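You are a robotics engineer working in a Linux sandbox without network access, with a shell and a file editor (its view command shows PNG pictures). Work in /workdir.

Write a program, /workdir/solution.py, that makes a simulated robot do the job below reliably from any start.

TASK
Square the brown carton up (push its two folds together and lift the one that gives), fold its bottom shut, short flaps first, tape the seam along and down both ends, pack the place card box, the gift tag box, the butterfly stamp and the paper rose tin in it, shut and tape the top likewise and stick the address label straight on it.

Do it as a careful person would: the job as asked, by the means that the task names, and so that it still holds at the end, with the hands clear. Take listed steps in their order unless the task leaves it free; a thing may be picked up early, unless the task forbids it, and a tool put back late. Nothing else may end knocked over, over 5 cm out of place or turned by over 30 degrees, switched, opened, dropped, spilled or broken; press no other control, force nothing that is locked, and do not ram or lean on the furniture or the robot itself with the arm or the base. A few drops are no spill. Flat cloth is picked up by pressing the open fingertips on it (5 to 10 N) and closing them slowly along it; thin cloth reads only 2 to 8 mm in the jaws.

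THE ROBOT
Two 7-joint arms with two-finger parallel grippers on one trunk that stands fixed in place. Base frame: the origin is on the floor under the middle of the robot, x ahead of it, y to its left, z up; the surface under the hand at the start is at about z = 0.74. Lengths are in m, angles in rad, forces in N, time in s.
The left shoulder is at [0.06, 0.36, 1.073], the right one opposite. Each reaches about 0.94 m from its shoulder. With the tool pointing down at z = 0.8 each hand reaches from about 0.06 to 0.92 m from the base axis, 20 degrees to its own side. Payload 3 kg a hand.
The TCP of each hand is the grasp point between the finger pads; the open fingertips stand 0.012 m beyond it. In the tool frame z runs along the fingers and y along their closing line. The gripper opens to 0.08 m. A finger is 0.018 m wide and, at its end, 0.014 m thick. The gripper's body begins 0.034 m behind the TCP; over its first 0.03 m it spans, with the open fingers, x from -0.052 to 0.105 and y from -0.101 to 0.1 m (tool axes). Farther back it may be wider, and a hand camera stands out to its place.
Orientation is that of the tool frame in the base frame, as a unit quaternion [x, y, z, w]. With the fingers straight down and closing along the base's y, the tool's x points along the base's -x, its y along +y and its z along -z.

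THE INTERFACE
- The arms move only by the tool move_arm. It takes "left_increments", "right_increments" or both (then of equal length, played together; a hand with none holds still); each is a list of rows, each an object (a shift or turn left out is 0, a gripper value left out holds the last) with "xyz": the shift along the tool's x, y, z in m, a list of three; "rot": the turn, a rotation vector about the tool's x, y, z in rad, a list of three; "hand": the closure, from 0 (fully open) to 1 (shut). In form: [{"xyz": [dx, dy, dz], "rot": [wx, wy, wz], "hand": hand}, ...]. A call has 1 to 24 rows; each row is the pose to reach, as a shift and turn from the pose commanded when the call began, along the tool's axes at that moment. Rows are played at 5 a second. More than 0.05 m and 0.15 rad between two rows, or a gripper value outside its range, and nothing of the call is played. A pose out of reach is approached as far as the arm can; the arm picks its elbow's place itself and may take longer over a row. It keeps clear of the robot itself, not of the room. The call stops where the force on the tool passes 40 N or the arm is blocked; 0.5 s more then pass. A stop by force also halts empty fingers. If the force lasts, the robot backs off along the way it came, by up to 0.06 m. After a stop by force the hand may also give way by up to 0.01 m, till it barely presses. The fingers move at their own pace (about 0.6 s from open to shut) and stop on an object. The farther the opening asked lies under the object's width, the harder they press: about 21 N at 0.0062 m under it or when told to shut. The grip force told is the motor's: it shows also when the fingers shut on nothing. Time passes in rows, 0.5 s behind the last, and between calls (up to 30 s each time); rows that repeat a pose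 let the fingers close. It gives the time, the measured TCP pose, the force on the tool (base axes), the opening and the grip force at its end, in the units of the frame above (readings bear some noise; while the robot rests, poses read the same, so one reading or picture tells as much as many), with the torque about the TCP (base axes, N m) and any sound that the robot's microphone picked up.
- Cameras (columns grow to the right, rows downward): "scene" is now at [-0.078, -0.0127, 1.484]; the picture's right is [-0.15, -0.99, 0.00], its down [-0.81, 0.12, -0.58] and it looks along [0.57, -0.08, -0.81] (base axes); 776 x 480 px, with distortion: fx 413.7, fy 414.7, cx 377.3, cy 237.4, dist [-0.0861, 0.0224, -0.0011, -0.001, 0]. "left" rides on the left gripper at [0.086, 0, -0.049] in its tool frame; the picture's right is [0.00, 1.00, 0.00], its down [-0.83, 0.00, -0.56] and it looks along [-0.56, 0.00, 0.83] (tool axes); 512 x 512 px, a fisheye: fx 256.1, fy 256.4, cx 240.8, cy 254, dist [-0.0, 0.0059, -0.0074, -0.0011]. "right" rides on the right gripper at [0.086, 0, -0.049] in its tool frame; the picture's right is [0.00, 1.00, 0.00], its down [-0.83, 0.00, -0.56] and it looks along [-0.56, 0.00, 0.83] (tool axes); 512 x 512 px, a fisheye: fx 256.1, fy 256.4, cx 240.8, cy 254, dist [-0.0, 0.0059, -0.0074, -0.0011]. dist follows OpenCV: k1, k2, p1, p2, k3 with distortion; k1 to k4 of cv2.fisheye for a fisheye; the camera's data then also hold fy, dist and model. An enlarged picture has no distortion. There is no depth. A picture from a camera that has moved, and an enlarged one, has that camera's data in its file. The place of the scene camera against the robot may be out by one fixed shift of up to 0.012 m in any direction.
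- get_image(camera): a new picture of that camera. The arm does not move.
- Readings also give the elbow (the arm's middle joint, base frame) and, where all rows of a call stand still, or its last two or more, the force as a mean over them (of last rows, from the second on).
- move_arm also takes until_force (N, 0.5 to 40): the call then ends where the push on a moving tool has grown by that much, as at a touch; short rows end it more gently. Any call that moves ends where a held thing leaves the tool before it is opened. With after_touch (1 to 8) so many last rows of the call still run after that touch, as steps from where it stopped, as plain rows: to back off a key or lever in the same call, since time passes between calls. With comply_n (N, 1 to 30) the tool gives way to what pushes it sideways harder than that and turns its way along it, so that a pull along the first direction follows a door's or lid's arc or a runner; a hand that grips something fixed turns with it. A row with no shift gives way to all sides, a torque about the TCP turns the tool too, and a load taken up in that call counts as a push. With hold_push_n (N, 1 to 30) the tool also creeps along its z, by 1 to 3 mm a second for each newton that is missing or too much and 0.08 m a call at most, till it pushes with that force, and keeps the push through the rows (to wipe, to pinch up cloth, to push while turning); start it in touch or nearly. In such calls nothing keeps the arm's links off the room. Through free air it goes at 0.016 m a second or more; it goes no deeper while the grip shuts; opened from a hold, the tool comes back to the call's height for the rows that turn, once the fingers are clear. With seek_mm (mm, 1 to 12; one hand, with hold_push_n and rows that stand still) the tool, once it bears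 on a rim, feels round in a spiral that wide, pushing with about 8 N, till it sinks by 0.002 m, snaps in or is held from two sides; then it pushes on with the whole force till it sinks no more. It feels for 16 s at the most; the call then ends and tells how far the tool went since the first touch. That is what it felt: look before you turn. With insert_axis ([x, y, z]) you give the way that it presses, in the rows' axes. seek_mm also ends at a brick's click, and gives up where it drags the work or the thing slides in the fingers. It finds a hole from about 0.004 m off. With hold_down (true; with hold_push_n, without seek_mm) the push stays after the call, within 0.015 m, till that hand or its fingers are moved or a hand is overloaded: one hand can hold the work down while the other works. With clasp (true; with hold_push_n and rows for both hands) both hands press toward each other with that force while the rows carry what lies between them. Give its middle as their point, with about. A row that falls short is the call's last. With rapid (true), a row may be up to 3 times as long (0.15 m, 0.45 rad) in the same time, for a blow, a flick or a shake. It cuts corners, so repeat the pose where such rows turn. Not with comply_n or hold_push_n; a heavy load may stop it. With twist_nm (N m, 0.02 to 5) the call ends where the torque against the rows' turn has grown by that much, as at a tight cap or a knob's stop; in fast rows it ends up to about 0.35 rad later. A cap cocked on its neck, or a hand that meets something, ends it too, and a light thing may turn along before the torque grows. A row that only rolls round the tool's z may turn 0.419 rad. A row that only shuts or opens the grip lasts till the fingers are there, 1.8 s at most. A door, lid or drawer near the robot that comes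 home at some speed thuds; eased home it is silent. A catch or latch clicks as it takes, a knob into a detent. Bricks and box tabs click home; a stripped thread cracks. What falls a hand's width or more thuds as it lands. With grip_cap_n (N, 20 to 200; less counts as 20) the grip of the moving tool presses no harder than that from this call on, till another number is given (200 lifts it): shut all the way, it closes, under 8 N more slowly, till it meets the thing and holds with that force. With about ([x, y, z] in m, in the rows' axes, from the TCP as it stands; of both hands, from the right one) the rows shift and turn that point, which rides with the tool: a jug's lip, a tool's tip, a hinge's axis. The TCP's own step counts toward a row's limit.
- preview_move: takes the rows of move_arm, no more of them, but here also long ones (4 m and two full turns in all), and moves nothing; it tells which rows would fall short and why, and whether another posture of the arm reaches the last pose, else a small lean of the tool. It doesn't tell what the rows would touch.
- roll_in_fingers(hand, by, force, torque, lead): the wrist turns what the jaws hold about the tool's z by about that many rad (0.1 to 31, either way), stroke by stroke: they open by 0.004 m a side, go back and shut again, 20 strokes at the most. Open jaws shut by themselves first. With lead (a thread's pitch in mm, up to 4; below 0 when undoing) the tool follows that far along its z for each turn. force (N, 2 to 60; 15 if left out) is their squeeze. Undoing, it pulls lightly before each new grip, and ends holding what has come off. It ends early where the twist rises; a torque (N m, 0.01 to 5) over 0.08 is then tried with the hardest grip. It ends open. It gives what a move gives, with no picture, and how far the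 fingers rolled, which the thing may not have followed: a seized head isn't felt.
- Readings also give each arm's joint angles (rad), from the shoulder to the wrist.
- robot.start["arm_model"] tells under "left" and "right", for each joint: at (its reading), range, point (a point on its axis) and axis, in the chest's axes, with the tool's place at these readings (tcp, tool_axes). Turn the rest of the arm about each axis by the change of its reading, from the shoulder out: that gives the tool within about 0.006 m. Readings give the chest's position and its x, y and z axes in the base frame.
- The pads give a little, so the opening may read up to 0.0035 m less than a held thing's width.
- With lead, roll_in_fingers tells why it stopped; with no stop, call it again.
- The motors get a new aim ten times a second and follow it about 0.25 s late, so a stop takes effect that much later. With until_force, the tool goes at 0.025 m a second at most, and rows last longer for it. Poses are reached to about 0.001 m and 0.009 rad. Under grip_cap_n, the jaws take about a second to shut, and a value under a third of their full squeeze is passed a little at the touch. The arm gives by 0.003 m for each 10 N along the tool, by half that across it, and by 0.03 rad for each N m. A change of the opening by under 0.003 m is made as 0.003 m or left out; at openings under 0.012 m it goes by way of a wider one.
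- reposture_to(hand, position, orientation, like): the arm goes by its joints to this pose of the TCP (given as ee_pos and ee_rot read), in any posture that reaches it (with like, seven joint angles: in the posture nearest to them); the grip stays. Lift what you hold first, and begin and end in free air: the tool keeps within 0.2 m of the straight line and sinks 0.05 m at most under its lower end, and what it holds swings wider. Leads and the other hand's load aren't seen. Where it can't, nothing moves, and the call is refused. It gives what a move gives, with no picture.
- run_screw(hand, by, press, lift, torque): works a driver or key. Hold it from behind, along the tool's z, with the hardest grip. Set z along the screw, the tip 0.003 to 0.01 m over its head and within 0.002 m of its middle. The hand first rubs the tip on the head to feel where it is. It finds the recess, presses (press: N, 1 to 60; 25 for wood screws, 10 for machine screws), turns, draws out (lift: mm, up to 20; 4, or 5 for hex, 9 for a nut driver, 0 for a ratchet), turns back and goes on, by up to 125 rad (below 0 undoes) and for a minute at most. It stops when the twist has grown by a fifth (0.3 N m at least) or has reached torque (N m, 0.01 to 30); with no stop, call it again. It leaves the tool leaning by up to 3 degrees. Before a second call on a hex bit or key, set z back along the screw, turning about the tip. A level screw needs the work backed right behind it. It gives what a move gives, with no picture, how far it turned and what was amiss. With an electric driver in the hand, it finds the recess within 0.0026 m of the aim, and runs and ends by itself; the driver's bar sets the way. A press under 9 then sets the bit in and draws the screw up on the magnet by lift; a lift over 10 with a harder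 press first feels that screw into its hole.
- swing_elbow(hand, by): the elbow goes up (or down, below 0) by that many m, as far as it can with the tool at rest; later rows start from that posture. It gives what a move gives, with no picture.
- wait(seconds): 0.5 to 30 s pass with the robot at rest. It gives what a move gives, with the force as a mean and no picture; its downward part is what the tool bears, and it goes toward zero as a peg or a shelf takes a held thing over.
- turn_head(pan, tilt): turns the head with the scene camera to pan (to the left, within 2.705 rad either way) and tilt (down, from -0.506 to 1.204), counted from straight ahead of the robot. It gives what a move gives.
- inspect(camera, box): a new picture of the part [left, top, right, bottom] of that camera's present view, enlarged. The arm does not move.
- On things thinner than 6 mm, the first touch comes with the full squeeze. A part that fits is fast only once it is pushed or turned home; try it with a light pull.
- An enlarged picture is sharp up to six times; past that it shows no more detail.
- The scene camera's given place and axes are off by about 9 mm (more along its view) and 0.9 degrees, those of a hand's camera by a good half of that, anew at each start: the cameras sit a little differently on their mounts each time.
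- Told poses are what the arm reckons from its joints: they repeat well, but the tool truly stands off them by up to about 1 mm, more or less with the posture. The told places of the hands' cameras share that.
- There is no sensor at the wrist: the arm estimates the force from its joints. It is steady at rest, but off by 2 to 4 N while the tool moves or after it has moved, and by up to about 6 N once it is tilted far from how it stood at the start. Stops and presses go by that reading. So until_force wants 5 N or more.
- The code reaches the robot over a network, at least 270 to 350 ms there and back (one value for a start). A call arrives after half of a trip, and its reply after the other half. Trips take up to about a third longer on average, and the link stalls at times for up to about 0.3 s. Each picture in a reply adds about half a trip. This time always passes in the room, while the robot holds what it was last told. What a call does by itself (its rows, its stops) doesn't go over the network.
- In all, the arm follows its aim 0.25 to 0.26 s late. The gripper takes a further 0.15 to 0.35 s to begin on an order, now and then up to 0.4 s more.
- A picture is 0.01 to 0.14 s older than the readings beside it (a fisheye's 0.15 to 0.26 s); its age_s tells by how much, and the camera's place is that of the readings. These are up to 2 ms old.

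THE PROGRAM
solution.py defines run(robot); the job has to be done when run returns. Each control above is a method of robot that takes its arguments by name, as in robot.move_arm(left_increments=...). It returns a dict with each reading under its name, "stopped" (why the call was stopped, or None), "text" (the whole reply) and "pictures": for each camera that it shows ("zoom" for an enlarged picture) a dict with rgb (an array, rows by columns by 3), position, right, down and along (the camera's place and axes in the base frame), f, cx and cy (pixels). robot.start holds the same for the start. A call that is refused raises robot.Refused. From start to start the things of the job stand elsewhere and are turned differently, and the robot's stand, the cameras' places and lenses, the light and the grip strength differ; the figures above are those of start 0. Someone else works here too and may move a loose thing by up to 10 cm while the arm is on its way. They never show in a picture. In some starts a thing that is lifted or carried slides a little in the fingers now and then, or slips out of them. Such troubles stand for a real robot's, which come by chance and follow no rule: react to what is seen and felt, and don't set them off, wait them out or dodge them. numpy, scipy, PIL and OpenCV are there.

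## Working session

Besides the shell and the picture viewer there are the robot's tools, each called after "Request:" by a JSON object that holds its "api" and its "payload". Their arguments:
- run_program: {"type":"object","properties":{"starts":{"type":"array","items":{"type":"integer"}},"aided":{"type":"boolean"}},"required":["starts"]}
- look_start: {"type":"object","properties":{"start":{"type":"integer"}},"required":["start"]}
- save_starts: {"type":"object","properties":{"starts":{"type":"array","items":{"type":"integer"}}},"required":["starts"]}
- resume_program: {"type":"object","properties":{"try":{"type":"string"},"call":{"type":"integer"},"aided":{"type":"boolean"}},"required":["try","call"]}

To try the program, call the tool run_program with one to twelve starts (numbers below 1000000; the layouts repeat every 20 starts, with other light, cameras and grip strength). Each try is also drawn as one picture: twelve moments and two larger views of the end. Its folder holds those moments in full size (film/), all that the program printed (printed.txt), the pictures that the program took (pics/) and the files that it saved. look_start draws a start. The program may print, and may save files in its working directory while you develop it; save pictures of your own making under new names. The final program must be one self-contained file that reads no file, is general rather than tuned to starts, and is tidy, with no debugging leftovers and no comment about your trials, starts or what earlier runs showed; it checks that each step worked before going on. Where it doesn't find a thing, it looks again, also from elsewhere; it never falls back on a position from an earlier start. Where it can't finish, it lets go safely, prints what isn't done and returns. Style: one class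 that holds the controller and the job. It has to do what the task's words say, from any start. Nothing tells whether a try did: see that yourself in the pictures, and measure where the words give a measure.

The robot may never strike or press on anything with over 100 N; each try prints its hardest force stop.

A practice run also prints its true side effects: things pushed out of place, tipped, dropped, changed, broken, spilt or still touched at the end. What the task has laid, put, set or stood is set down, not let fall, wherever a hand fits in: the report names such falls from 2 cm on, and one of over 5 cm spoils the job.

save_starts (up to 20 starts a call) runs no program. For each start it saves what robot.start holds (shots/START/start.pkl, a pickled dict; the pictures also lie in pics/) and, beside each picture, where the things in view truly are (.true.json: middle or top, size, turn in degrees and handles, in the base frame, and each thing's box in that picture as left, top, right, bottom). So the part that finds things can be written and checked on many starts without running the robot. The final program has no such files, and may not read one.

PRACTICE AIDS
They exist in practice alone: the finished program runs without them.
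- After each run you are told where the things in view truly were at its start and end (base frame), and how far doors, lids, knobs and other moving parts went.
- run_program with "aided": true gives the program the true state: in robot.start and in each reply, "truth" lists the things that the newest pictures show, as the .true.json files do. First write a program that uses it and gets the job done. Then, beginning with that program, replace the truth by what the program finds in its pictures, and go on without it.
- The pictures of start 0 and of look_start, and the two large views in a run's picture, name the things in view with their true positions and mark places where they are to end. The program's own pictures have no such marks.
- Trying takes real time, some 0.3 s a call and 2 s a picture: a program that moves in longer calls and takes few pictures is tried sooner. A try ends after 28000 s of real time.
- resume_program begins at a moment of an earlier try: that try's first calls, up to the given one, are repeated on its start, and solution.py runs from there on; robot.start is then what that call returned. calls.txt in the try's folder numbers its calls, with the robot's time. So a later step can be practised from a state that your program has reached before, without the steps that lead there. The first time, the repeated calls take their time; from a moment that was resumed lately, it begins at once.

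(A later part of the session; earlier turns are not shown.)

View /tmp/m.png

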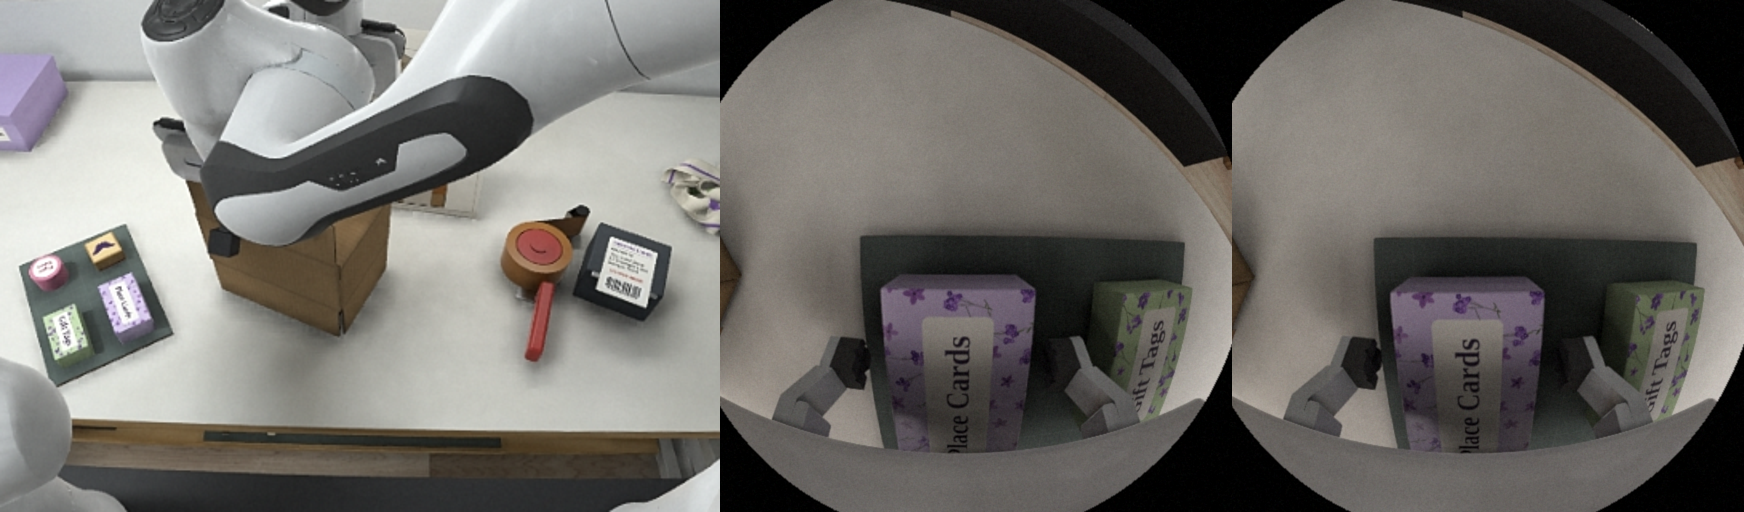

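```bash
cd /workdir; wc -l src/*; cat src/00_head.py src/10_move.py
```

```text
  243 src/00_head.py
  183 src/10_move.py
   83 src/20_see.py
  154 src/22_find.py
   58 src/25_room.py
  121 src/30_poses.py
  237 src/40_carton.py
  173 src/50_tape.py
   36 src/60_pack.py
   80 src/70_label.py
   72 src/90_run.py
 1440 total
"""Squares up, tapes, packs and labels a carton with two arms.

Lengths are in m and angles in degrees (joint angles in rad). A hand's pose is (position, Rotation) and a step
is {hand: pose}. A thing's place is (x, y, z, yaw), with z the level that it stands on. The carton's own frame
has y along its seam, so that x points away from the robot at a yaw of 0.
"""
import re

import cv2
import numpy as np
from scipy.ndimage import map_coordinates, median_filter
from scipy.optimize import least_squares
from scipy.spatial.transform import Rotation

X, Y, Z = np.eye(3)
SIDE = {'left': 1, 'right': -1}
OTHER = {'left': 'right', 'right': 'left'}
AXES = ('right', 'down', 'along')
TABLE = 0.74
SHOULDER = np.array([0.06, 0.36, 1.073])  # the left one
END, FLANK = 0.113, 0.078  # half the carton's length and width
BOTTOM_UP, UPRIGHT = 0.127, 0.053  # how high the middle of its walls is, standing on its flaps or on its bottom
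HINGE, LID = 0.0465, 0.053  # how far the short flaps' creases and the shut flaps' faces are from that middle
FEEDER = 0.075  # how high the label lies in its own frame
SPREAD = 44  # how far long flaps lean out after they have been bent level
TIP, TIP_EDGE, WRIST = np.array([(0, 0, 0.0123), (0.0088, 0, 0.0123), (0, 0, -0.207)])  # in the tool frame


def unit(v):
    return np.asarray(v, float) / np.linalg.norm(v)


def turn(axis, angle):
    return Rotation.from_rotvec(unit(axis) * np.radians(angle))


def heading(yaw):
    return turn(Z, yaw).apply(X)


def wrap(angle, period=360):
    return (angle + period / 2) % period - period / 2


def frame(z, x):
    """The tool frame with its fingers along z and its camera toward x."""
    z = unit(z)
    x = unit(x - z * (x @ z))
    return Rotation.from_matrix(np.c_[x, np.cross(z, x), z])


DOWN = frame(-Z, -X)


def bring(part, point, attitude):
    """The pose that brings a part of the tool to a point."""
    return np.asarray(point, float) - attitude.apply(part), attitude


def blend(pose, other, share):
    """The pose at a share of the straight way from one pose to another."""
    spin = (pose[1].inv() * other[1]).as_rotvec()
    return pose[0] + share * (other[0] - pose[0]), pose[1] * Rotation.from_rotvec(share * spin)


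def rows_through(start, steps, pace=0.045):
    """Rows that take the hands from one step through others in straight lines, by pace m at the most."""
    last, rows = start, []
    for step in steps:
        goal = {**last, **step}
        count = max(1, *(int(np.ceil(max(np.linalg.norm(goal[hand][0] - point) / pace,
                                         (attitude.inv() * goal[hand][1]).magnitude() / 0.14)))
                         for hand, (point, attitude) in last.items()))
        rows += [{hand: blend(last[hand], goal[hand], k / count) for hand in start} for k in range(1, count + 1)]
        last = rows[-1]
    return rows


def apart(place, other):
    """The distance between places, with a degree of yaw counted as 2 mm."""
    return np.linalg.norm((place - other) * (1, 1, 0, 0.002), axis=-1)


def spot(place, points):
    """Points of a thing's frame in the base frame."""
    return place[:3] + turn(Z, place[3]).apply(points)


def placed(place, step):
    """A step of a thing's frame in the base frame."""
    return {hand: (spot(place, point), turn(Z, place[3]) * attitude) for hand, (point, attitude) in step.items()}


def course(place, steps):
    return [placed(place, step) for step in steps]


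def within(place, inner):
    """A place of a thing's frame in the base frame."""
    return np.append(spot(place, inner[:3]), place[3] + inner[3])


def shifted(step, shift):
    return {hand: (point + shift, attitude) for hand, (point, attitude) in step.items()}


def wrist(hand, pose):
    """Where the wrist is from its shoulder."""
    return pose[0] + pose[1].apply(WRIST) - SHOULDER * (1, SIDE[hand], 1)


def overhead(step, height=1.05):
    """A step raised to a height, and drawn forward or inward where a wrist would be too near a shoulder."""
    raised = {}
    for hand, (point, attitude) in step.items():
        x, y, _ = wrist(hand, (point, attitude))
        clear_x, clear_y = np.sqrt(np.maximum(0.36 ** 2 - np.square([y, x]), 0))
        forward, inward = max(clear_x - x, 0), max(clear_y - SIDE[hand] * y - 2 * SHOULDER[1], 0)
        raised[hand] = (point + (forward, SIDE[hand] * inward, max(height - point[2], 0)), attitude)
    return raised


def edge(start, end, z, drop=0.0, count=8):
    """Outline rows (point, outward normal, height of the face below) of an edge with the thing on its left."""
    (x0, y0), (x1, y1) = start, end
    normal = unit([y1 - y0, x0 - x1, 0])
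    return np.array([[x0 + (x1 - x0) * t, y0 + (y1 - y0) * t, z, *normal, drop]
                     for t in (np.arange(count) + 1) / (count + 1)])


def block(x0, x1, y0, y1, z, drop=0.0, count=8):
    corners = [(x0, y0), (x1, y0), (x1, y1), (x0, y1)]
    return np.vstack([edge(corners[i - 1], corners[i], z, drop, count) for i in range(4)])


def disc(x, y, radius, z, drop=0.0, count=24):
    normals = [heading(360 * k / count) for k in range(count)]
    return np.array([[x + radius * n[0], y + radius * n[1], z, *n, drop] for n in normals])


def lying(reach, *angles):
    """Corners of the carton on its side, for each angle of its end walls. Its middle counts where it is held."""
    return [np.array([(x, y - 0.8 * up[1], 0.003 + z) + k * up for x in (-BOTTOM_UP, reach) for k in (0, 1)
                      for y, z in ((-END, 0), (END, 0), (-0.108, 0.006 * k - 0.003), (0.108, 0.006 * k - 0.003))])
            for up in (turn(X, -angle).apply(-0.15 * Y) for angle in angles)]


def standing(mid, fold):
    """Corners of the standing carton with its long flaps folded in by an angle, for each shear that it may have."""
    rim = (0.0765 - 0.075 * np.sin(np.radians(fold)), 0.108, mid + 0.051 + 0.075 * np.cos(np.radians(fold)))
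    corners = [rim] + [(x, y, z) for x, y in ((FLANK, 0.108), (0.073, END)) for z in (0.002, mid + 0.05)]
    if fold <= 0:
        corners.append((0.072, END, mid + 0.122))
    return [np.array([(a * x, b * y + shear * a * x, z) for x, y, z in corners for a in (-1, 1) for b in (-1, 1)])
            for shear in (-0.04, 0, 0.04)]


def leaning(outline, angle):
    """An outline drawn on a sheet that rises along x at that angle."""
    rise = turn(Y, -angle)
    return np.c_[rise.apply(outline[:, :3]), rise.apply(outline[:, 3:6]), outline[:, 6]]


# What is looked for: its colour and its outline in its own frame.
LOOKS = {
    'flat carton': ('brown', np.vstack([
        edge((0.127, -0.26), (0.127, -0.04), 0.011, 0.008, 9), edge((0.127, -0.04), (0.127, 0.11), 0.004, 0.004, 6),
        edge((-0.127, 0.11), (-0.127, -0.11), 0.006, 0.006, 9), edge((-0.125, -0.11), (-0.125, -0.26), 0.009, 0.005, 6),
        edge((0.05, 0.111), (-0.05, 0.111), 0.008, 0.008, 10), edge((-0.05, -0.261), (0.05, -0.261), 0.012, 0.008, 10)])),
    'gun': ('red', np.vstack([
        disc(0.1268, 0.026, 0.036, 0.054), edge((-0.055, -0.011), (0.07, -0.011), 0.04, 0.022),
        edge((0.07, 0.011), (-0.055, 0.011), 0.04, 0.022)])),
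    'label': ('light', np.vstack([
        edge((-0.025, -0.038), (0.057, -0.038), 0.075), edge((0.057, -0.038), (0.057, 0.038), 0.075),
        edge((0.057, 0.038), (-0.025, 0.038), 0.075)])),
    'laid label': ('light', block(-0.057, 0.057, -0.038, 0.038, FEEDER)),
    'feeder': ('dark', block(-0.039, 0.079, -0.06, 0.06, 0.075, 0.075)),
    'board': ('dark', block(-0.095, 0.095, -0.13, 0.13, 0.006, 0.006)),
    'table edge': ('light', edge((0, 0.4), (0, -0.4), 0, count=40)),
    'leaflet': ('brown', leaning(np.vstack([
        disc(0.049, 0.104, 0.04, 0, count=12), block(0.006, 0.079, -0.146, -0.049, 0, count=3)]
        + [disc(0.138, y, 0.036, 0, count=10) for y in (0.15, 0.05, -0.05)]), 67)),
    'place card box': ('purple', block(-0.05, 0.05, -0.0275, 0.0275, 0.032, 0.032)),
    'gift tag box': ('green', block(-0.0425, 0.0425, -0.025, 0.025, 0.028, 0.028)),
    'butterfly stamp': ('brown', block(-0.025, 0.025, -0.025, 0.025, 0.026, 0.022)),
    'paper rose tin': ('pink', disc(0, 0, 0.026, 0.032, 0.032)),
    'finger pads': ('dark', np.vstack([
        edge((0.0063, 0.041), (0.0063, 0.051), 0.0123, count=5), edge((-0.0055, 0.04), (0.0063, 0.04), 0.0123, count=5),
        edge((0.0063, -0.051), (0.0063, -0.041), 0.0123, count=5), edge((0.0063, -0.04), (-0.0055, -0.04), 0.0123, count=5)])),
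}
# By how much each may be turned from where it is expected, and the least share of its outline that has to show.
SEARCH = {'flat carton': (40, 0.3), 'gun': (35, 0.45), 'label': (15, 0.6), 'feeder': (45, 0.35), 'board': (90, 0.35),
          'table edge': (15, 0.4), 'leaflet': (25, 0.15), 'place card box': (90, 0.35), 'gift tag box': (90, 0.22),
          'butterfly stamp': (45, 0.4), 'paper rose tin': (0, 0.35), 'carton': (30, 0.38), 'laid label': (30, 0.4)}
# Hue (degrees from red toward yellow) and the saturation from which a pixel counts fully.
HUES = {'brown': (31, 0.35), 'red': (0, 0.45), 'purple': (-94, 0.13), 'green': (90, 0.16), 'pink': (-24, 0.25)}

# What is packed, in order: its length, width and height.
GOODS = {'place card box': (0.1, 0.055, 0.032), 'gift tag box': (0.085, 0.05, 0.028),
         'butterfly stamp': (0.05, 0.05, 0.026), 'paper rose tin': (0.052, 0.052, 0.032)}

# How each is packed: the hand's pitch, where it grips along the thing, and the thing's x and z in the carton.
# The hand fits in on the middle line only, and the short flaps swing in beside it, so the things are stacked.
STOWAGE = {'place card box': (30, 0.014, -0.012, 0.003), 'gift tag box': (25, 0, -0.012, 0.035),
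           'butterfly stamp': (25, 0, -0.04, 0.063), 'paper rose tin': (10, 0, 0.016, 0.063)}

# How the carton is clasped for each quarter turn: its extent (x from, x to, z from, z to) about the middle of its
# walls, the point (x, z) on the end walls that is held, and the roll of the hands at the start.
STAND_UP = ((-0.127, 0.127, -0.078, 0.078), (-0.018, 0.045), -45)
LAY_DOWN = ((-0.078, 0.078, -0.127, 0.053), (-0.045, 0.018), -45)
SET_UPRIGHT = ((-0.127, 0.053, -0.078, 0.078), (-0.052, 0.046), -90)
# The hand's tilt and grasp point, in the gun's frame, at which the palm keeps the heavy nose from sinking.
GUN_HELD = (34.2, (0.057, 0, 0.0378))
GUN_SPAN = 0.29  # how far from its shoulder the wrist has to be for that
HANDLE = 0.022
ROLLER = np.array([0.2357, -0.0314, 0.029])
# The label's place in the carton's frame: along the seam, in the middle of the front flap, by then the far one.
LABEL_PLACE = np.array([0.038, 0, UPRIGHT + LID - FEEDER, 90])

# The joint angles at rest, from the shoulder out, and the leeway at a joint's limit that is as good as any more.
AT_REST = (-1.58, 0.59, 1.7, 2.04, -0.62, 1.26, 0.37)
LEEWAY = 0.35

# The room that things take, as blocks (x from, x to, y from, y to, height) in their own frames.
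BULK = {
    'gun': [(-0.063, 0.08, -0.012, 0.012, 0.044), (0.075, 0.179, 0.004, 0.048, 0.058),
            (0.09, 0.164, -0.012, 0.064, 0.058), (0.105, 0.149, -0.026, 0.078, 0.058), (0.16, 0.247, -0.044, 0.0, 0.056)],
    'flat carton': [(-0.127, 0.127, -0.26, 0.11, 0.012)],
    'carton': [(-FLANK, FLANK, -END, END, 0.22)],
    'site': [(-x, x, -y, y, 0) for x, y in ((0.137, 0.05), (0.1, 0.1), (0.05, 0.137))],
    'feeder': [(-0.057, 0.079, -0.06, 0.06, 0.077)],
    'board': [(-0.095, 0.095, -0.13, 0.13, 0.006)],
    'table edge': [(-1, 0, -1, 1, 0)],
    'leaflet': [(0.014 * k, 0.2, -0.21, 0.21, 0.033 * (k + 1)) for k in range(8)],
    **{name: [(-a / 2, a / 2, -b / 2, b / 2, c)] for name, (a, b, c) in GOODS.items()},
}
# The hand and the wrist as balls (x, y, z, radius) in the tool frame.
HAND = np.array([(0, y, 0, 0.012) for y in (-0.025, 0.025)]
                + [(0, y, z, 0.026) for y in (-0.08, -0.04, 0, 0.04, 0.08) for z in (-0.057, -0.084)]
                + [(-0.036, 0, -0.055, 0.018), (0.09, 0, -0.065, 0.023)]
                + [(0, y, -0.128, 0.028) for y in (-0.075, -0.05, 0.05, 0.075)]
                + [(0, 0, -z, 0.045) for z in (0.13, 0.17, 0.21, 0.25)])


class CartonPacker:
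    def __init__(self, robot):
        self.robot = robot
        self.state = dict(robot.start)
        self.arms = robot.start['arm_model']
        self.aim = {hand: self.pose(hand) for hand in SIDE}
        self.places = {}
        self.whites = {}
        self.mounts = {camera: (np.zeros(3), Rotation.identity()) for camera in ('scene', *SIDE)}
        self.shapes = []
        self.held = {}  # what each hand carries or holds down
        self.stray = None  # what has slipped out of a hand and is not found yet
        self.scene = None
        self.gun_home = self.gun_left = None  # where the gun belongs, and where the hand last left it
        self.gun_fell = False

    # ------------------------------------------------------------------ moving

    def call(self, control, **arguments):
        try:
            reply = getattr(self.robot, control)(**arguments)
        except self.robot.Refused as refusal:
            raise RuntimeError(f'{control} was refused: {refusal}') from refusal
        self.state.update(reply)
        return reply

    def pose(self, hand):
        return np.array(self.state[f'{hand}_ee_pos']), Rotation.from_quat(self.state[f'{hand}_ee_rot'])

    def force(self, hand):
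        return np.array(self.state[f'{hand}_force'])

    def gap(self, hand):
        return self.state[f'{hand}_finger_gap']

    def arrived(self, hand):
        """Whether the hand is at its aim, allowing for how far the arm gives under load."""
        (point, attitude), (aim, aimed) = self.pose(hand), self.aim[hand]
        return (np.linalg.norm(point - aim) < 0.006 + np.linalg.norm(self.force(hand)) / 2200
                and (attitude.inv() * aimed).magnitude() < 0.08)

    def increments(self, hands, steps, **closure):
        """Steps as the robot takes them: from the present aim and along the tool's axes."""
        rows = {}
        for hand in hands:
            origin, back = self.aim[hand][0], self.aim[hand][1].inv()
            rows[f'{hand}_increments'] = [
                {'xyz': back.apply(step[hand][0] - origin).tolist(), 'rot': (back * step[hand][1]).as_rotvec().tolist(),
                 **closure} for step in steps if hand in step]
        return rows

    def move(self, *steps, pace=0.045, gap=None, dwell=0, roughly=False, **options):
        """Goes through the steps in straight lines, pace m a row.

        Returns False if until_force ended it or if, going roughly, a hand fell short."""
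        hands = [hand for hand in SIDE if any(hand in step for step in steps)]
        rows = rows_through({hand: self.aim[hand] for hand in hands}, steps, pace)
        rows += rows[-1:] * dwell
        closure = {} if gap is None else {'hand': 1 - gap / 0.08}
        for first in range(0, len(rows), 24):
            batch = rows[first:first + 24]
            stopped = self.call('move_arm', **self.increments(hands, batch, **closure), **options)['stopped'] or ''
            self.aim.update(batch[-1])
            short = [hand for hand in hands if not self.arrived(hand)]
            if stopped or short:
                self.aim.update({hand: self.pose(hand) for hand in hands})
            self.check_loads(stopped)
            if 'left the tool' in stopped:  # it was only brushed, not carried
                row = int(re.search(r'row (\d+)', stopped)[1])
                return self.move(*rows[first + row - 1:], pace=pace, gap=gap, roughly=roughly, **options)
            if 'until_force' in options if stopped else short and roughly:
                return False
            if stopped or short:
                raise RuntimeError(stopped or f'the {short[0]} hand fell short of its pose')
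        return True

    def check_loads(self, stopped):
        """Raises if a thing has slipped out of a hand, and notes where that was."""
        widths = {'gun': HANDLE, **{name: size[1] for name, size in GOODS.items()}}
        for hand, name in list(self.held.items()):
            if self.gap(hand) < widths.get(name, 0) - 0.008 or ('left the tool' in stopped and f'{hand} hand' in stopped):
                del self.held[hand]
                self.stray, self.places[name] = name, np.append(self.pose(hand)[0][:2], (TABLE, 0))
                raise RuntimeError(f'the {name} slipped out of the {hand} hand')

    def shift(self, hands, by, **options):
        return self.move(shifted({hand: self.aim[hand] for hand in hands}, by), **options)

    def grip(self, hand, gap, **options):
        self.move({hand: self.aim[hand]}, gap=gap, dwell=3, **options)

    def press(self, hand, direction, force, most):
        """Goes on along a direction until the hand is pushed back with that force, and tells how far it went."""
        free, gone = self.force(hand), 0.0
        while (missing := force - (free - self.force(hand)) @ direction) > 0:
            if gone > most:
                raise RuntimeError(f'the {hand} hand found nothing to press on')
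            stride = np.clip(missing / 2200, 0.0008, 0.003)
            self.shift([hand], stride * direction)
            gone += stride
        return gone

    def repose(self, hand, pose, like):
        """Goes through free air by the joints, into the posture nearest to the given one. Tells whether it can."""
        try:
            reply = self.robot.reposture_to(hand=hand, position=pose[0].tolist(), orientation=pose[1].as_quat().tolist(),
                                            like=list(like))
        except self.robot.Refused:
            return False
        self.state.update(reply)
        self.aim[hand] = self.pose(hand)
        self.check_loads(reply['stopped'] or '')
        if reply['stopped']:
            raise RuntimeError(reply['stopped'])
        return True

    def toward(self, hand, joints, pose):
        """Brings rows of joint angles nearer to a pose by the least change, as the robot does.

        Also tells what leeway each had: at the joints' limits, and to keep the elbow up, out of view and off walls."""
        arm = self.arms[hand]
        spin, shift, points, axes = np.eye(3), np.array(self.state['chest position']), [], []
        for point, axis, angles in zip(arm['point'], arm['axis'], (joints - arm['at']).T):
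            points.append(shift + spin @ point)
            axes.append(spin @ unit(axis))
            spin = spin @ Rotation.from_rotvec(np.outer(angles, unit(axis))).as_matrix()
            shift = points[-1] - spin @ point
        tcp, attitude = shift + spin @ arm['tcp'], Rotation.from_matrix(spin @ np.transpose(arm['tool_axes']))
        miss = np.c_[pose[0] - tcp, (pose[1] * attitude.inv()).as_rotvec()]
        slopes = np.stack([np.hstack(np.broadcast_arrays(np.cross(axis, tcp - point), axis))
                           for point, axis in zip(points, axes)], 1)
        change = (slopes @ np.linalg.solve(slopes.swapaxes(1, 2) @ slopes + 1e-4 * np.eye(6), miss[..., None]))[..., 0]
        (low, high), (_, y, z) = np.transpose(arm['range']), points[3].T
        leeway = np.c_[joints - low, high - joints, 3 * (SIDE[hand] * y - 0.15), 6 * (y + 0.7), 3 * (z - 1),
                       1 - 20 * np.linalg.norm(miss, axis=1)]
        return joints + change / np.maximum(np.abs(change).max(1, keepdims=True) / 0.5, 1), leeway

    def strain(self, hand, joints, pose, steps):
        """How much leeway the arm lacks on its way from a pose through the steps, for each posture to start in."""
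        least = LEEWAY
        for row in rows_through({hand: pose}, steps):
            joints, leeway = self.toward(hand, self.toward(hand, joints, row[hand])[0], row[hand])
            least = np.minimum(least, leeway)
        return np.square(LEEWAY - least).sum(1)

    def prepare(self, hand, pose, steps):
        """Goes to a pose in another posture if the arm has too little leeway to take the steps from there as it is."""
        now = np.array([self.state[f'{hand}_joint angles']])
        as_it_is = self.strain(hand, now, self.aim[hand], [{hand: pose}, *steps])[0]
        if as_it_is < 0.015:
            return
        low, high = np.transpose(self.arms[hand]['range'])
        postures = np.random.default_rng(0).uniform(low, high, (400, 7))
        for _ in range(25):
            postures, leeway = self.toward(hand, np.clip(postures, low, high), pose)
        postures = postures[leeway.min(1) > 0]
        strain = self.strain(hand, postures, pose, [{hand: pose}, *steps])
        for k in np.argsort(strain + 0.005 * np.abs(postures - now).sum(1))[:12]:
            if strain[k] > as_it_is - 0.015 or self.repose(hand, pose, postures[k]):
                return

    def rise(self, hands, height=1.05):
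        low = {hand: self.aim[hand] for hand in hands if self.aim[hand][0][2] < height - 0.005}
        if low and not self.move(overhead(low, height), roughly=True):
            if min(self.aim[hand][0][2] for hand in low) < height - 0.06:
                raise RuntimeError('a hand cannot be raised')

    def rest(self, hands=tuple(SIDE)):
        """Takes the empty hands up and to the sides, out of the scene camera's view of the work."""
        hands = [hand for hand in hands if hand not in self.held]
        if not hands:
            return
        homes = {hand: (np.array([0.6, 0.4 * SIDE[hand], 1.08]), DOWN) for hand in hands}
        self.move(*[overhead({hand: self.aim[hand] for hand in hands}, 1.08)] * 2,
                  {hand: (homes[hand][0], self.aim[hand][1]) for hand in hands}, roughly=True)
        for hand in hands:
            if self.aim[hand][0][2] < 1.0:
                self.move(overhead({hand: self.aim[hand]}, 1.08), roughly=True)
            if np.abs(np.array(self.state[f'{hand}_joint angles']) - AT_REST).max() > 0.6:
                self.repose(hand, homes[hand], AT_REST)
        self.move(homes)
```

```bash
cd /workdir; cat src/20_see.py src/22_find.py src/25_room.py src/30_poses.py
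```

```text
    # ------------------------------------------------------------------ seeing

    @staticmethod
    def project(picture, points):
        """Columns and rows at which points of the base frame show."""
        rays = points - picture['position']
        x, y, z = (rays @ picture[axis] for axis in AXES)
        k = picture.get('dist')
        if picture.get('model') == 'fisheye':
            r = np.hypot(x, y) + 1e-9
            t = np.arctan2(r, z)
            t2 = t * t
            gain = t * (1 + t2 * (k[0] + t2 * (k[1] + t2 * (k[2] + t2 * k[3])))) / r
            x, y = x * gain, y * gain
        else:
            x, y = x / np.maximum(z, 1e-3), y / np.maximum(z, 1e-3)
            if k is not None:
                r2 = np.minimum(x * x + y * y, 2.0)
                gain = 1 + r2 * (k[0] + r2 * (k[1] + r2 * k[4]))
                x, y = (x * gain + 2 * k[2] * x * y + k[3] * (r2 + 2 * x * x),
                        y * gain + k[2] * (r2 + 2 * y * y) + 2 * k[3] * x * y)
        return np.array([picture['cx'] + picture['f'] * x, picture['cy'] + picture.get('fy', picture['f']) * y])

    def sample(self, picture, image, points):
        columns, rows = self.project(picture, points)
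        return map_coordinates(image, [rows, columns], order=1, mode='nearest')

    def white_of(self, picture):
        """The colour that the table has in this picture."""
        grid = np.array([[x, y, TABLE] for x in np.arange(0.35, 0.85, 0.01) for y in np.arange(-0.7, 0.7, 0.01)])
        columns, rows = np.round(self.project(picture, grid)).astype(int)
        height, width = picture['rgb'].shape[:2]
        seen = (columns >= 0) & (columns < width) & (rows >= 0) & (rows < height)
        pixels = picture['rgb'][rows[seen], columns[seen]].astype(np.float32)
        pixels = pixels[(pixels.max(1) < 252) & (pixels.min(1) > 0.72 * pixels.max(1))]
        return np.median(pixels[pixels.sum(1) >= np.median(pixels.sum(1))], axis=0)

    @staticmethod
    def layer(picture, colour):
        """An image that rises by about 1 across the border of a patch of that colour."""
        rgb = cv2.GaussianBlur(picture['rgb'].astype(np.float32), (0, 0), 0.7) / picture['white']
        value = rgb.mean(2)
        if colour in ('light', 'dark'):
            light = np.log(value + 0.25) / 0.6
            return cv2.morphologyEx(light, cv2.MORPH_CLOSE, np.ones((5, 5))) if colour == 'light' else -light
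        hue, saturation = HUES[colour]
        red, green, blue = np.moveaxis(rgb, 2, 0)
        chroma = (red - (green + blue) / 2 + 0.866j * (green - blue)) * np.exp(-1j * np.radians(hue)) / (value + 0.1)
        return np.clip((chroma.real - 1.6 * np.abs(chroma.imag)) / saturation, 0, 1)

    def fit(self, picture, look, place, span, step=0.008):
        """Moves an outline within span of a place, in ever finer steps, to where it borders its colour best.

        Returns that place and the share of the outline that the picture bears out."""
        colour, outline = look
        image, rim = self.layer(picture, colour), self.places.get('table edge')
        place, span = np.array(place, float), np.array(span, float)
        radius = np.hypot(outline[:, 0], outline[:, 1]).max()
        pixel = np.linalg.norm(place[:3] + outline[:, :3].mean(0) - picture['position']) / picture['f']
        slack = max(min(step, 0.005), pixel)

        def scores(places, depth):
            spin = np.exp(1j * np.radians(places[:, 3:]))
            points = (outline[:, 0] + 1j * outline[:, 1]) * spin + places[:, :1] + 1j * places[:, 1:2]
            normals = (outline[:, 3] + 1j * outline[:, 4]) * spin
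            facing = ((complex(*picture['position'][:2]) - points) / normals).real > 0
            points = np.dstack([points.real, points.imag, outline[:, 2] - facing * outline[:, 6] + places[:, 2:3]])
            normals = depth * np.dstack([normals.real, normals.imag, outline[:, 5] + 0 * normals.real])
            rise = self.sample(picture, image, points - normals) - self.sample(picture, image, points + normals)
            if colour == 'brown' and rim is not None:  # the table's front is brown as well
                rise *= (points + normals - rim[:3]) @ heading(rim[3]) > 0.002
            return np.clip(rise, -1, 1).mean(1)

        while step > 0.0002:
            steps = np.array([step, step, step, np.degrees(step / radius)])
            axes = [np.arange(-n, n + 1) * s for n, s in zip(np.ceil(span / steps - 1e-6), steps)]
            places = place + np.stack(np.meshgrid(*axes), -1).reshape(-1, 4)
            batches = np.array_split(places, len(places) // 4000 + 1)
            depths = {max(0.8 * step, pixel), max(0.8 * step, slack)}
            place = places[np.argmax(np.concatenate([sum(scores(batch, depth) for depth in depths) for batch in batches]))]
            span, step = np.where(span > 0, 1.5 * steps, 0), step / 2
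        return place, scores(place[None], max(0.003, 2 * pixel))[0]

    def look(self, camera, near=None):
        """A picture with its camera's place put right; the scene camera's is enlarged if a place is given."""
        if near is None:
            picture = dict(self.call('get_image', camera=camera)['pictures'][camera])
        else:
            columns, rows = self.project(self.scene, near[:3] + 0.1 * Z)
            height, width = self.scene['rgb'].shape[:2]
            left, top = int(np.clip(columns - 150, 0, width - 300)), int(np.clip(rows - 110, 0, height - 220))
            picture = dict(self.call('inspect', camera=camera, box=[left, top, left + 300, top + 220])['pictures']['zoom'])
        shift, spin = self.mounts[camera]
        picture['position'] = picture['position'] + (self.pose(camera)[1].apply(shift) if camera in SIDE else shift)
        picture.update({axis: spin.apply(picture[axis]) for axis in AXES})
        if camera not in self.whites:
            self.whites[camera] = self.white_of(picture)
        picture['white'] = self.whites[camera]
        if camera == 'scene' and near is None:
            self.scene = picture
        return picture

    def silhouette(self, picture, corners):
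        """The outline that the carton shows in a picture if it has these corners."""
        place, rows = self.places['carton'], []
        eye = turn(Z, -place[3]).apply(picture['position'] - place[:3])
        ring = corners[cv2.convexHull(np.float32(self.project(picture, spot(place, corners)).T), returnPoints=False).ravel()]
        for start, end in zip(ring, np.roll(ring, -1, axis=0)):
            normal = unit(np.cross(end - start, start - eye))
            normal *= np.sign(normal @ (start - corners.mean(0)))
            count = int(np.linalg.norm(end - start) / 0.012)
            rows += [[*point, *normal, 0] for point in np.linspace(start, end, count + 2)[1:-1]]
        return 'brown', np.array(rows)

    def see(self, name, picture, reach=0.12, shown=1.0):
        """Finds a thing near where it was, else within reach of there. Tells whether it shows.

        shown is the share of it that is expected to be in view."""
        turned, least = SEARCH[name]
        looks = [self.silhouette(picture, shape) for shape in self.shapes] if name == 'carton' else [LOOKS[name]]

        def near(place):
            return max((self.fit(picture, look, place, (0.015, 0.015, 0, min(turned, 8)), 0.005) for look in looks),
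                       key=lambda fitted: fitted[1])

        place, score = near(self.places[name])
        if score < 0.65 or apart(place, self.places[name]) > 0.014:
            look = looks[len(looks) // 2]
            step = 0.005 + 0.045 * np.hypot(look[1][:, 0], look[1][:, 1]).max()
            other, better = near(self.fit(picture, look, self.places[name], (reach, reach, 0, turned), step)[0])
            if better > score + 0.03:
                place, score = other, better
        if score >= least * shown:
            self.places[name] = place
        return score >= least * shown

    def view(self, hand, name):
        """The step from which a hand's camera looks down on a thing."""
        middle = spot(self.places[name], LOOKS[name][1][:, :3].mean(0) if name in LOOKS else (0, 0, 0))
        return {hand: (np.array([max(middle[0] + 0.03, 0.42), middle[1], 0.94 if name in LOOKS else 1.1]), DOWN)}

    def find(self, name):
        """Finds a thing with the scene camera, and failing that with the hands drawn aside or from above."""
        if self.see(name, self.look('scene', self.places[name])):
            return self.places[name]
        self.rest()
        if not self.see(name, self.look('scene'), 0.2):
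            hand = 'left' if self.places[name][1] > 0.05 else 'right'
            self.move(shifted(self.view(hand, name), 0.12 * Z))
            shows = self.see(name, self.look(hand), 0.2)
            self.rest()
            if not shows:
                raise RuntimeError(f'the {name} is not to be seen')
        return self.places[name]

    def find_stray(self):
        """Finds what has slipped out of a hand, however it is turned, on the table or on the board."""
        name, picture = self.stray, self.look('scene')
        span = (0.25, 0.25, 0, 180 if name == 'gun' else SEARCH[name][0])
        place = self.places[name] = self.fit(picture, LOOKS[name], self.places[name], span, 0.012 if name == 'gun' else 0.008)[0]
        if name in GOODS and self.room(np.zeros((1, 4)), place[None], ['board'])[0] < 0:
            place[2] += BULK['board'][0][4]
        self.find(name)
        self.stray, self.gun_fell = None, self.gun_fell or name == 'gun'

    def calibrate_hand(self, hand, earlier):
        """Finds how a hand's camera sits on its mount from the open fingers' pads, which stay dark in two pictures."""
        picture, (point, attitude) = self.look(hand), self.pose(hand)
        picture['rgb'] = np.maximum(picture['rgb'], earlier['rgb'])
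        picture.update({axis: attitude.inv().apply(picture[axis]) for axis in AXES},
                       position=attitude.inv().apply(picture['position'] - point))
        place, score = self.fit(picture, LOOKS['finger pads'], np.zeros(4), (0.014, 0.011, 0.014, 0), 0.001)
        if score < 0.6:
            raise RuntimeError(f'the {hand} finger pads do not show')
        self.mounts[hand] = (self.mounts[hand][0] - place[:3], Rotation.identity())

    def calibrate_scene(self, names):
        """Shifts and turns the scene camera until it shows these things where the hands' cameras found them."""
        picture, true, shown = self.look('scene'), [], []
        for name in names:
            place, score = self.fit(picture, LOOKS[name], self.places[name], (0.04, 0.04, 0, 3), 0.005)
            if score >= SEARCH[name][1]:
                points = LOOKS[name][1][::4, :3] if name not in GOODS else [(0, 0, GOODS[name][2])] * 3
                true.append(spot(self.places[name], points))
                shown.append(self.project(picture, spot(place, points)))

        def misses(mount):
            moved = {**picture, **{axis: Rotation.from_rotvec(mount[3:]).apply(picture[axis]) for axis in AXES},
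                     'position': picture['position'] + mount[:3]}
            return np.append(self.project(moved, np.vstack(true)) - np.hstack(shown), mount / 0.012)

        mount = least_squares(misses, np.zeros(6), x_scale=0.01, loss='soft_l1').x
        self.mounts['scene'] = (mount[:3], Rotation.from_rotvec(mount[3:]))

    def sweep(self):
        """Finds all things in one picture of the scene, each where it belongs beside the flat carton."""
        picture, missing = self.look('scene'), []
        self.places['flat carton'] = np.array([0.5, 0.1, TABLE, 0])
        for name, beside, offset, reach in (
                ('flat carton', 'flat carton', (0, 0, 0), 0.3), ('gun', 'flat carton', (-0.05, -0.38, 0), 0.2),
                ('feeder', 'flat carton', (0, -0.56, 0), 0.22), ('board', 'flat carton', (0.07, 0.33, 0), 0.2),
                ('leaflet', 'flat carton', (0.24, -0.05, 0), 0.16), ('table edge', 'flat carton', (-0.17, 0, 0), 0.1),
                *((name, 'board', (0, 0, 0.006), 0.2) for name in GOODS)):
            self.places[name] = np.append(self.places[beside][:3] + offset, 0)
            if not self.see(name, picture, reach):
                missing.append(name)
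        self.places['label'] = max((self.fit(picture, LOOKS['label'], self.places['feeder'] + (0, 0, 0, quarter),
                                             (0.02, 0.02, 0, 12), 0.005) for quarter in (-90, 0, 90)),
                                   key=lambda found: found[1])[0]
        return missing

    def survey(self):
        """Finds all things from afar, measures them from close by and calibrates the cameras."""
        self.call('turn_head', pan=0.0, tilt=0.95)
        self.rest()
        missing = self.sweep()
        for name in missing:
            self.find(name)
        earlier = {hand: self.look(hand) for hand in SIDE}
        views = {**self.view('left', 'board'), **self.view('right', 'gun')}
        self.move({hand: (np.append(point[:2], 1.08), DOWN) for hand, (point, _) in views.items()}, views, gap=0.08)
        measured = []
        for hand, names in (('left', ('board', *GOODS)), ('right', ('gun', 'label'))):
            self.calibrate_hand(hand, earlier[hand])
            picture = self.look(hand)
            measured += [name for name in names if self.see(name, picture, 0.12)]
        self.move(shifted(views, 0.1 * Z), self.view('right', 'flat carton'))
        if self.see('flat carton', self.look('right')):
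            measured.append('flat carton')
        self.rest()
        self.calibrate_scene(measured)
        picture = self.look('scene')
        for name in set(self.places) - set(measured):
            self.see(name, picture, 0.04)
        self.places['feeder'] = self.places['label']
        self.gun_home = self.gun_left = self.places['gun']

    # ------------------------------------------------------------------ finding room

    @staticmethod
    def swept(steps, balls=HAND):
        """The balls that the hands fill in these steps."""
        return np.vstack([np.c_[point + attitude.apply(balls[:, :3]), balls[:, 3]]
                          for step in steps for point, attitude in step.values()])

    @staticmethod
    def beads(outline):
        return np.c_[outline[:, :3], np.zeros(len(outline))]

    def around_carton(self):
        return [name for name in BULK if name in self.places and name not in ('flat carton', 'carton', 'site', 'table edge')]

    def room(self, balls, places, names):
        """How far balls of a thing's frame stay from the named things (0.03 at most, below 0 where they overlap)."""
        least = np.full(len(places), 0.03)
        for name in names:
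            there = self.places[name]
            origins = (places[:, 0] - there[0] + 1j * (places[:, 1] - there[1])) * np.exp(-1j * np.radians(there[3]))
            spins = np.exp(1j * np.radians(places[:, 3] - there[3]))
            for x0, x1, y0, y1, height in BULK[name]:
                over = np.maximum(places[0, 2] + balls[:, 2] - there[2] - height, 0)
                low = over - balls[:, 3] < 0.03
                if low.any():
                    points = origins[:, None] + spins[:, None] * (balls[low, 0] + 1j * balls[low, 1])
                    beside = np.abs(points - np.clip(points.real, x0, x1) - 1j * np.clip(points.imag, y0, y1))
                    inside = np.min([points.real - x0, x1 - points.real, points.imag - y0, y1 - points.imag], axis=0)
                    away = np.hypot(beside, over[low]) - np.maximum(inside, 0) * (over[low] == 0)
                    least = np.minimum(least, (away - balls[low, 3]).min(1))
        return least

    def room_left(self, name, places, balls):
        """How far balls of the base frame stay from a thing if that is moved to each of the places."""
        there = self.places[name]
        yaws = there[3] - places[:, 3]
        origins = complex(*there[:2]) - np.exp(1j * np.radians(yaws)) * (places[:, 0] + 1j * places[:, 1])
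        return self.room(balls, np.c_[origins.real, origins.imag, 0 * yaws, yaws], [name])

    def room_to_slide(self, outline, start, places, names):
        """The room that an outline has at each of the places, and on its straight way there."""
        return np.min([self.room(self.beads(outline), start + share * (places - start), names) + leeway
                       for share, leeway in ((0.33, 0.008), (0.67, 0.008), (1, 0.002))], axis=0)

    @staticmethod
    def cramp(step, places, least):
        """By how much a wrist comes nearer to its shoulder than least, if the hands take a step at each place."""
        origins, spins = places[:, 0] + 1j * places[:, 1], np.exp(1j * np.radians(places[:, 3]))
        spans = [np.abs(origins + spins * complex(*(point + attitude.apply(WRIST))[:2])
                        - complex(SHOULDER[0], SIDE[hand] * SHOULDER[1])) for hand, (point, attitude) in step.items()]
        return np.maximum(least - np.min(spans, axis=0), 0)

    @staticmethod
    def grid(place, x, y, yaw):
        """All places that lie off a place by one of the offsets each in x, y and yaw."""
        return place + np.stack(np.meshgrid(x, y, 0, yaw), -1).reshape(-1, 4)

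    # ------------------------------------------------------------------ steps, in the frame of the thing worked on

    @staticmethod
    def inward(hand, point, tilt, roll=0):
        """The fingertips' edge at a point, the fingers tilted from straight down toward the other hand."""
        side = SIDE[hand]
        return bring(TIP_EDGE, point, turn(Y, roll) * turn(X, -side * tilt) * frame(-Z, -side * Y))

    def on_flat(self, height):
        """Both hands on top of the flat carton."""
        return {'left': self.inward('left', (0, 0.09, height - 0.0045), 0),
                'right': self.inward('right', (0, -0.225, height), 0)}

    def at_folds(self, angle, squeeze, right_tilt=8, left_angle=0, left_tilt=8, shift=0):
        """The fingertips in the two folds, the right one raised by an angle round the crease between them."""
        crease = np.array([0, shift - 0.11, 0.0037])
        return {'left': self.inward('left', crease + turn(X, left_angle).apply(Y) * (0.22 - squeeze), left_tilt),
                'right': self.inward('right', crease - turn(X, -angle).apply(Y) * (0.15 - squeeze), right_tilt)}

    def raising(self):
        return [self.at_folds(*row) for row in (
            (1.8, -0.009), (1.8, 0.009), (6, 0.009), (12, 0.007), (20, 0.004), (30, 0.002),
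            (40, 0.0015, 20, 3, 30, -0.01), (52, 0.0015, 19, 6, 48, -0.025), (65, 0.0015, 12, 8, 58, -0.04),
            (78, 0.002, 6, 9, 63, -0.05), (92, 0.0035, 0, 9, 65, -0.05))]

    def overbending(self):
        bending = [(angle, np.interp(angle, (106, 127), (0.0035, 0.002)), -3) for angle in (99, 106, 113, 120, 127, 133)]
        easing = [(angle, (angle - 100) * 4e-5, 0) for angle in (125, 115, 105, 95, 84)]
        return [{'right': self.at_folds(*row, shift=-0.05)['right']} for row in bending + easing]

    def squaring(self):
        """The steps that need room beside the flat carton."""
        return self.raising() + [shifted(self.clasp(STAND_UP, 0, 0.02), y * Y) for y in (-0.055, -0.085)]

    def clasp(self, hold, angle, gap, lift=0.0):
        """Both hands at the end walls of a carton that has rolled by an angle and is lifted off the table."""
        (x0, x1, z0, z1), (x, z), roll = hold
        spin = turn(Y, angle)
        height = lift - spin.apply([(a, 0, b) for a in (x0, x1) for b in (z0, z1)])[:, 2].min()
        point = spin.apply((x, 0, z)) + height * Z
        return {hand: self.inward(hand, point + side * (END + gap) * Y, 83, roll + angle) for hand, side in SIDE.items()}

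    @staticmethod
    def at_short_flaps(hinge, angle, radius, tilt, face=1):
        """The inner finger of each open hand on the outer (1) or inner (-1) face of a short flap."""
        step = {}
        for hand, side in SIDE.items():
            attitude = turn(X, -side * tilt) * DOWN
            along, normal = turn(X, side * angle).apply([Z, side * face * Y])
            rim = min((TIP - side * y * Y for y in (0.04, 0.054)), key=lambda part: attitude.apply(part) @ normal)
            middle = TIP - side * 0.047 * Y
            lead = 0.003 + attitude.apply(middle - rim) @ normal
            step[hand] = bring(middle, (0, side * 0.11, hinge) + radius * along + lead * normal, attitude)
        return step

    @staticmethod
    def at_long_flaps(hinge, angle, radius, tilt, face=1):
        """The left hand on the far long flap and the right hand on the near one."""
        step = {}
        for hand, side in SIDE.items():
            along, normal = turn(Y, -side * angle).apply([Z, side * face * X])
            lead = 0.003 + 0.0088 * abs(np.cos(np.radians(angle + tilt)))
            step[hand] = bring(TIP, (side * 0.076, 0, hinge + 0.004) + radius * along + lead * normal,
                               turn(Y, side * tilt) * DOWN)
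        return step

    @staticmethod
    def beside_long_flaps(hinge, spread):
        """The fingers just outside the edges of the long flaps, which lean out by an angle."""
        reach = 0.101 + 0.076 * np.sin(np.radians(spread))
        return {hand: bring(TIP, (side * reach, 0, hinge + 0.043), turn(Y, side * (15 - spread / 3)) * DOWN)
                for hand, side in SIDE.items()}

    @staticmethod
    def at_corners(diagonal, height, gap):
        """Two opposite corners of the carton, each between the half-open fingers of a hand."""
        step = {}
        for hand, side in SIDE.items():
            corner, out = side * np.array([diagonal * FLANK, END, 0]), side * unit((diagonal, 1, 0))
            step[hand] = bring(TIP, corner + (gap - 0.0162) * out + height * Z, frame(-Z, out))
        return step

    @staticmethod
    def on_seam(top):
        return {'left': bring(0 * TIP, (0, 0.07, top), turn(X, -25) * frame(-Z, Y))}

    @staticmethod
    def at_gun(tilt, point):
        """The right hand on the gun's handle, its camera toward the nose."""
        return {'right': (np.array(point, float), turn(Y, -tilt) * frame(-Z, X))}

    @staticmethod
    def on_handle():
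        """The right hand upright on the top of the gun's handle, where it passes over the label feeder."""
        return {'right': (np.array([0.035, 0, 0.047]), DOWN)}

    @staticmethod
    def at_goods(name):
        """The left hand across a thing, pitched so that its camera stays above the carton's wall."""
        pitch, along, _, _ = STOWAGE[name]
        return {'left': (np.array([along, 0, GOODS[name][2] - 0.003]), turn(Y, -pitch) * frame(-Z, X))}

    @staticmethod
    def at_label(hand, along, height):
        """The fingertips over the label's middle line, slanting so that they close across its faces.

        The left hand comes in askew, which keeps its wrist off the right shoulder."""
        part, skew = (TIP - 0.007 * X, -30) if hand == 'left' else (TIP, 0)
        return {hand: bring(part, (along, 0, FEEDER + height), turn(Y, 55) * turn(Z, skew) * frame(X, -Y))}

    @staticmethod
    def on_label(hand, along, height, tilt=0):
        """The fingertips on the label's middle line, the hand leaning out over its free end."""
        return {hand: bring(TIP, (along, 0, FEEDER + height), turn(Y, tilt) * frame(-Z, X))}

    def with_roller(self, along, height, lean):
        """The right hand with the gun's roller over the seam, at a distance right of the middle."""
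        gun = turn(X, lean) * Rotation.from_matrix(np.c_[-Z, Y, X])
        point, attitude = self.at_gun(*GUN_HELD)['right']
        return {'right': ((0, -along, height) + gun.apply(point - ROLLER), gun * attitude)}
```

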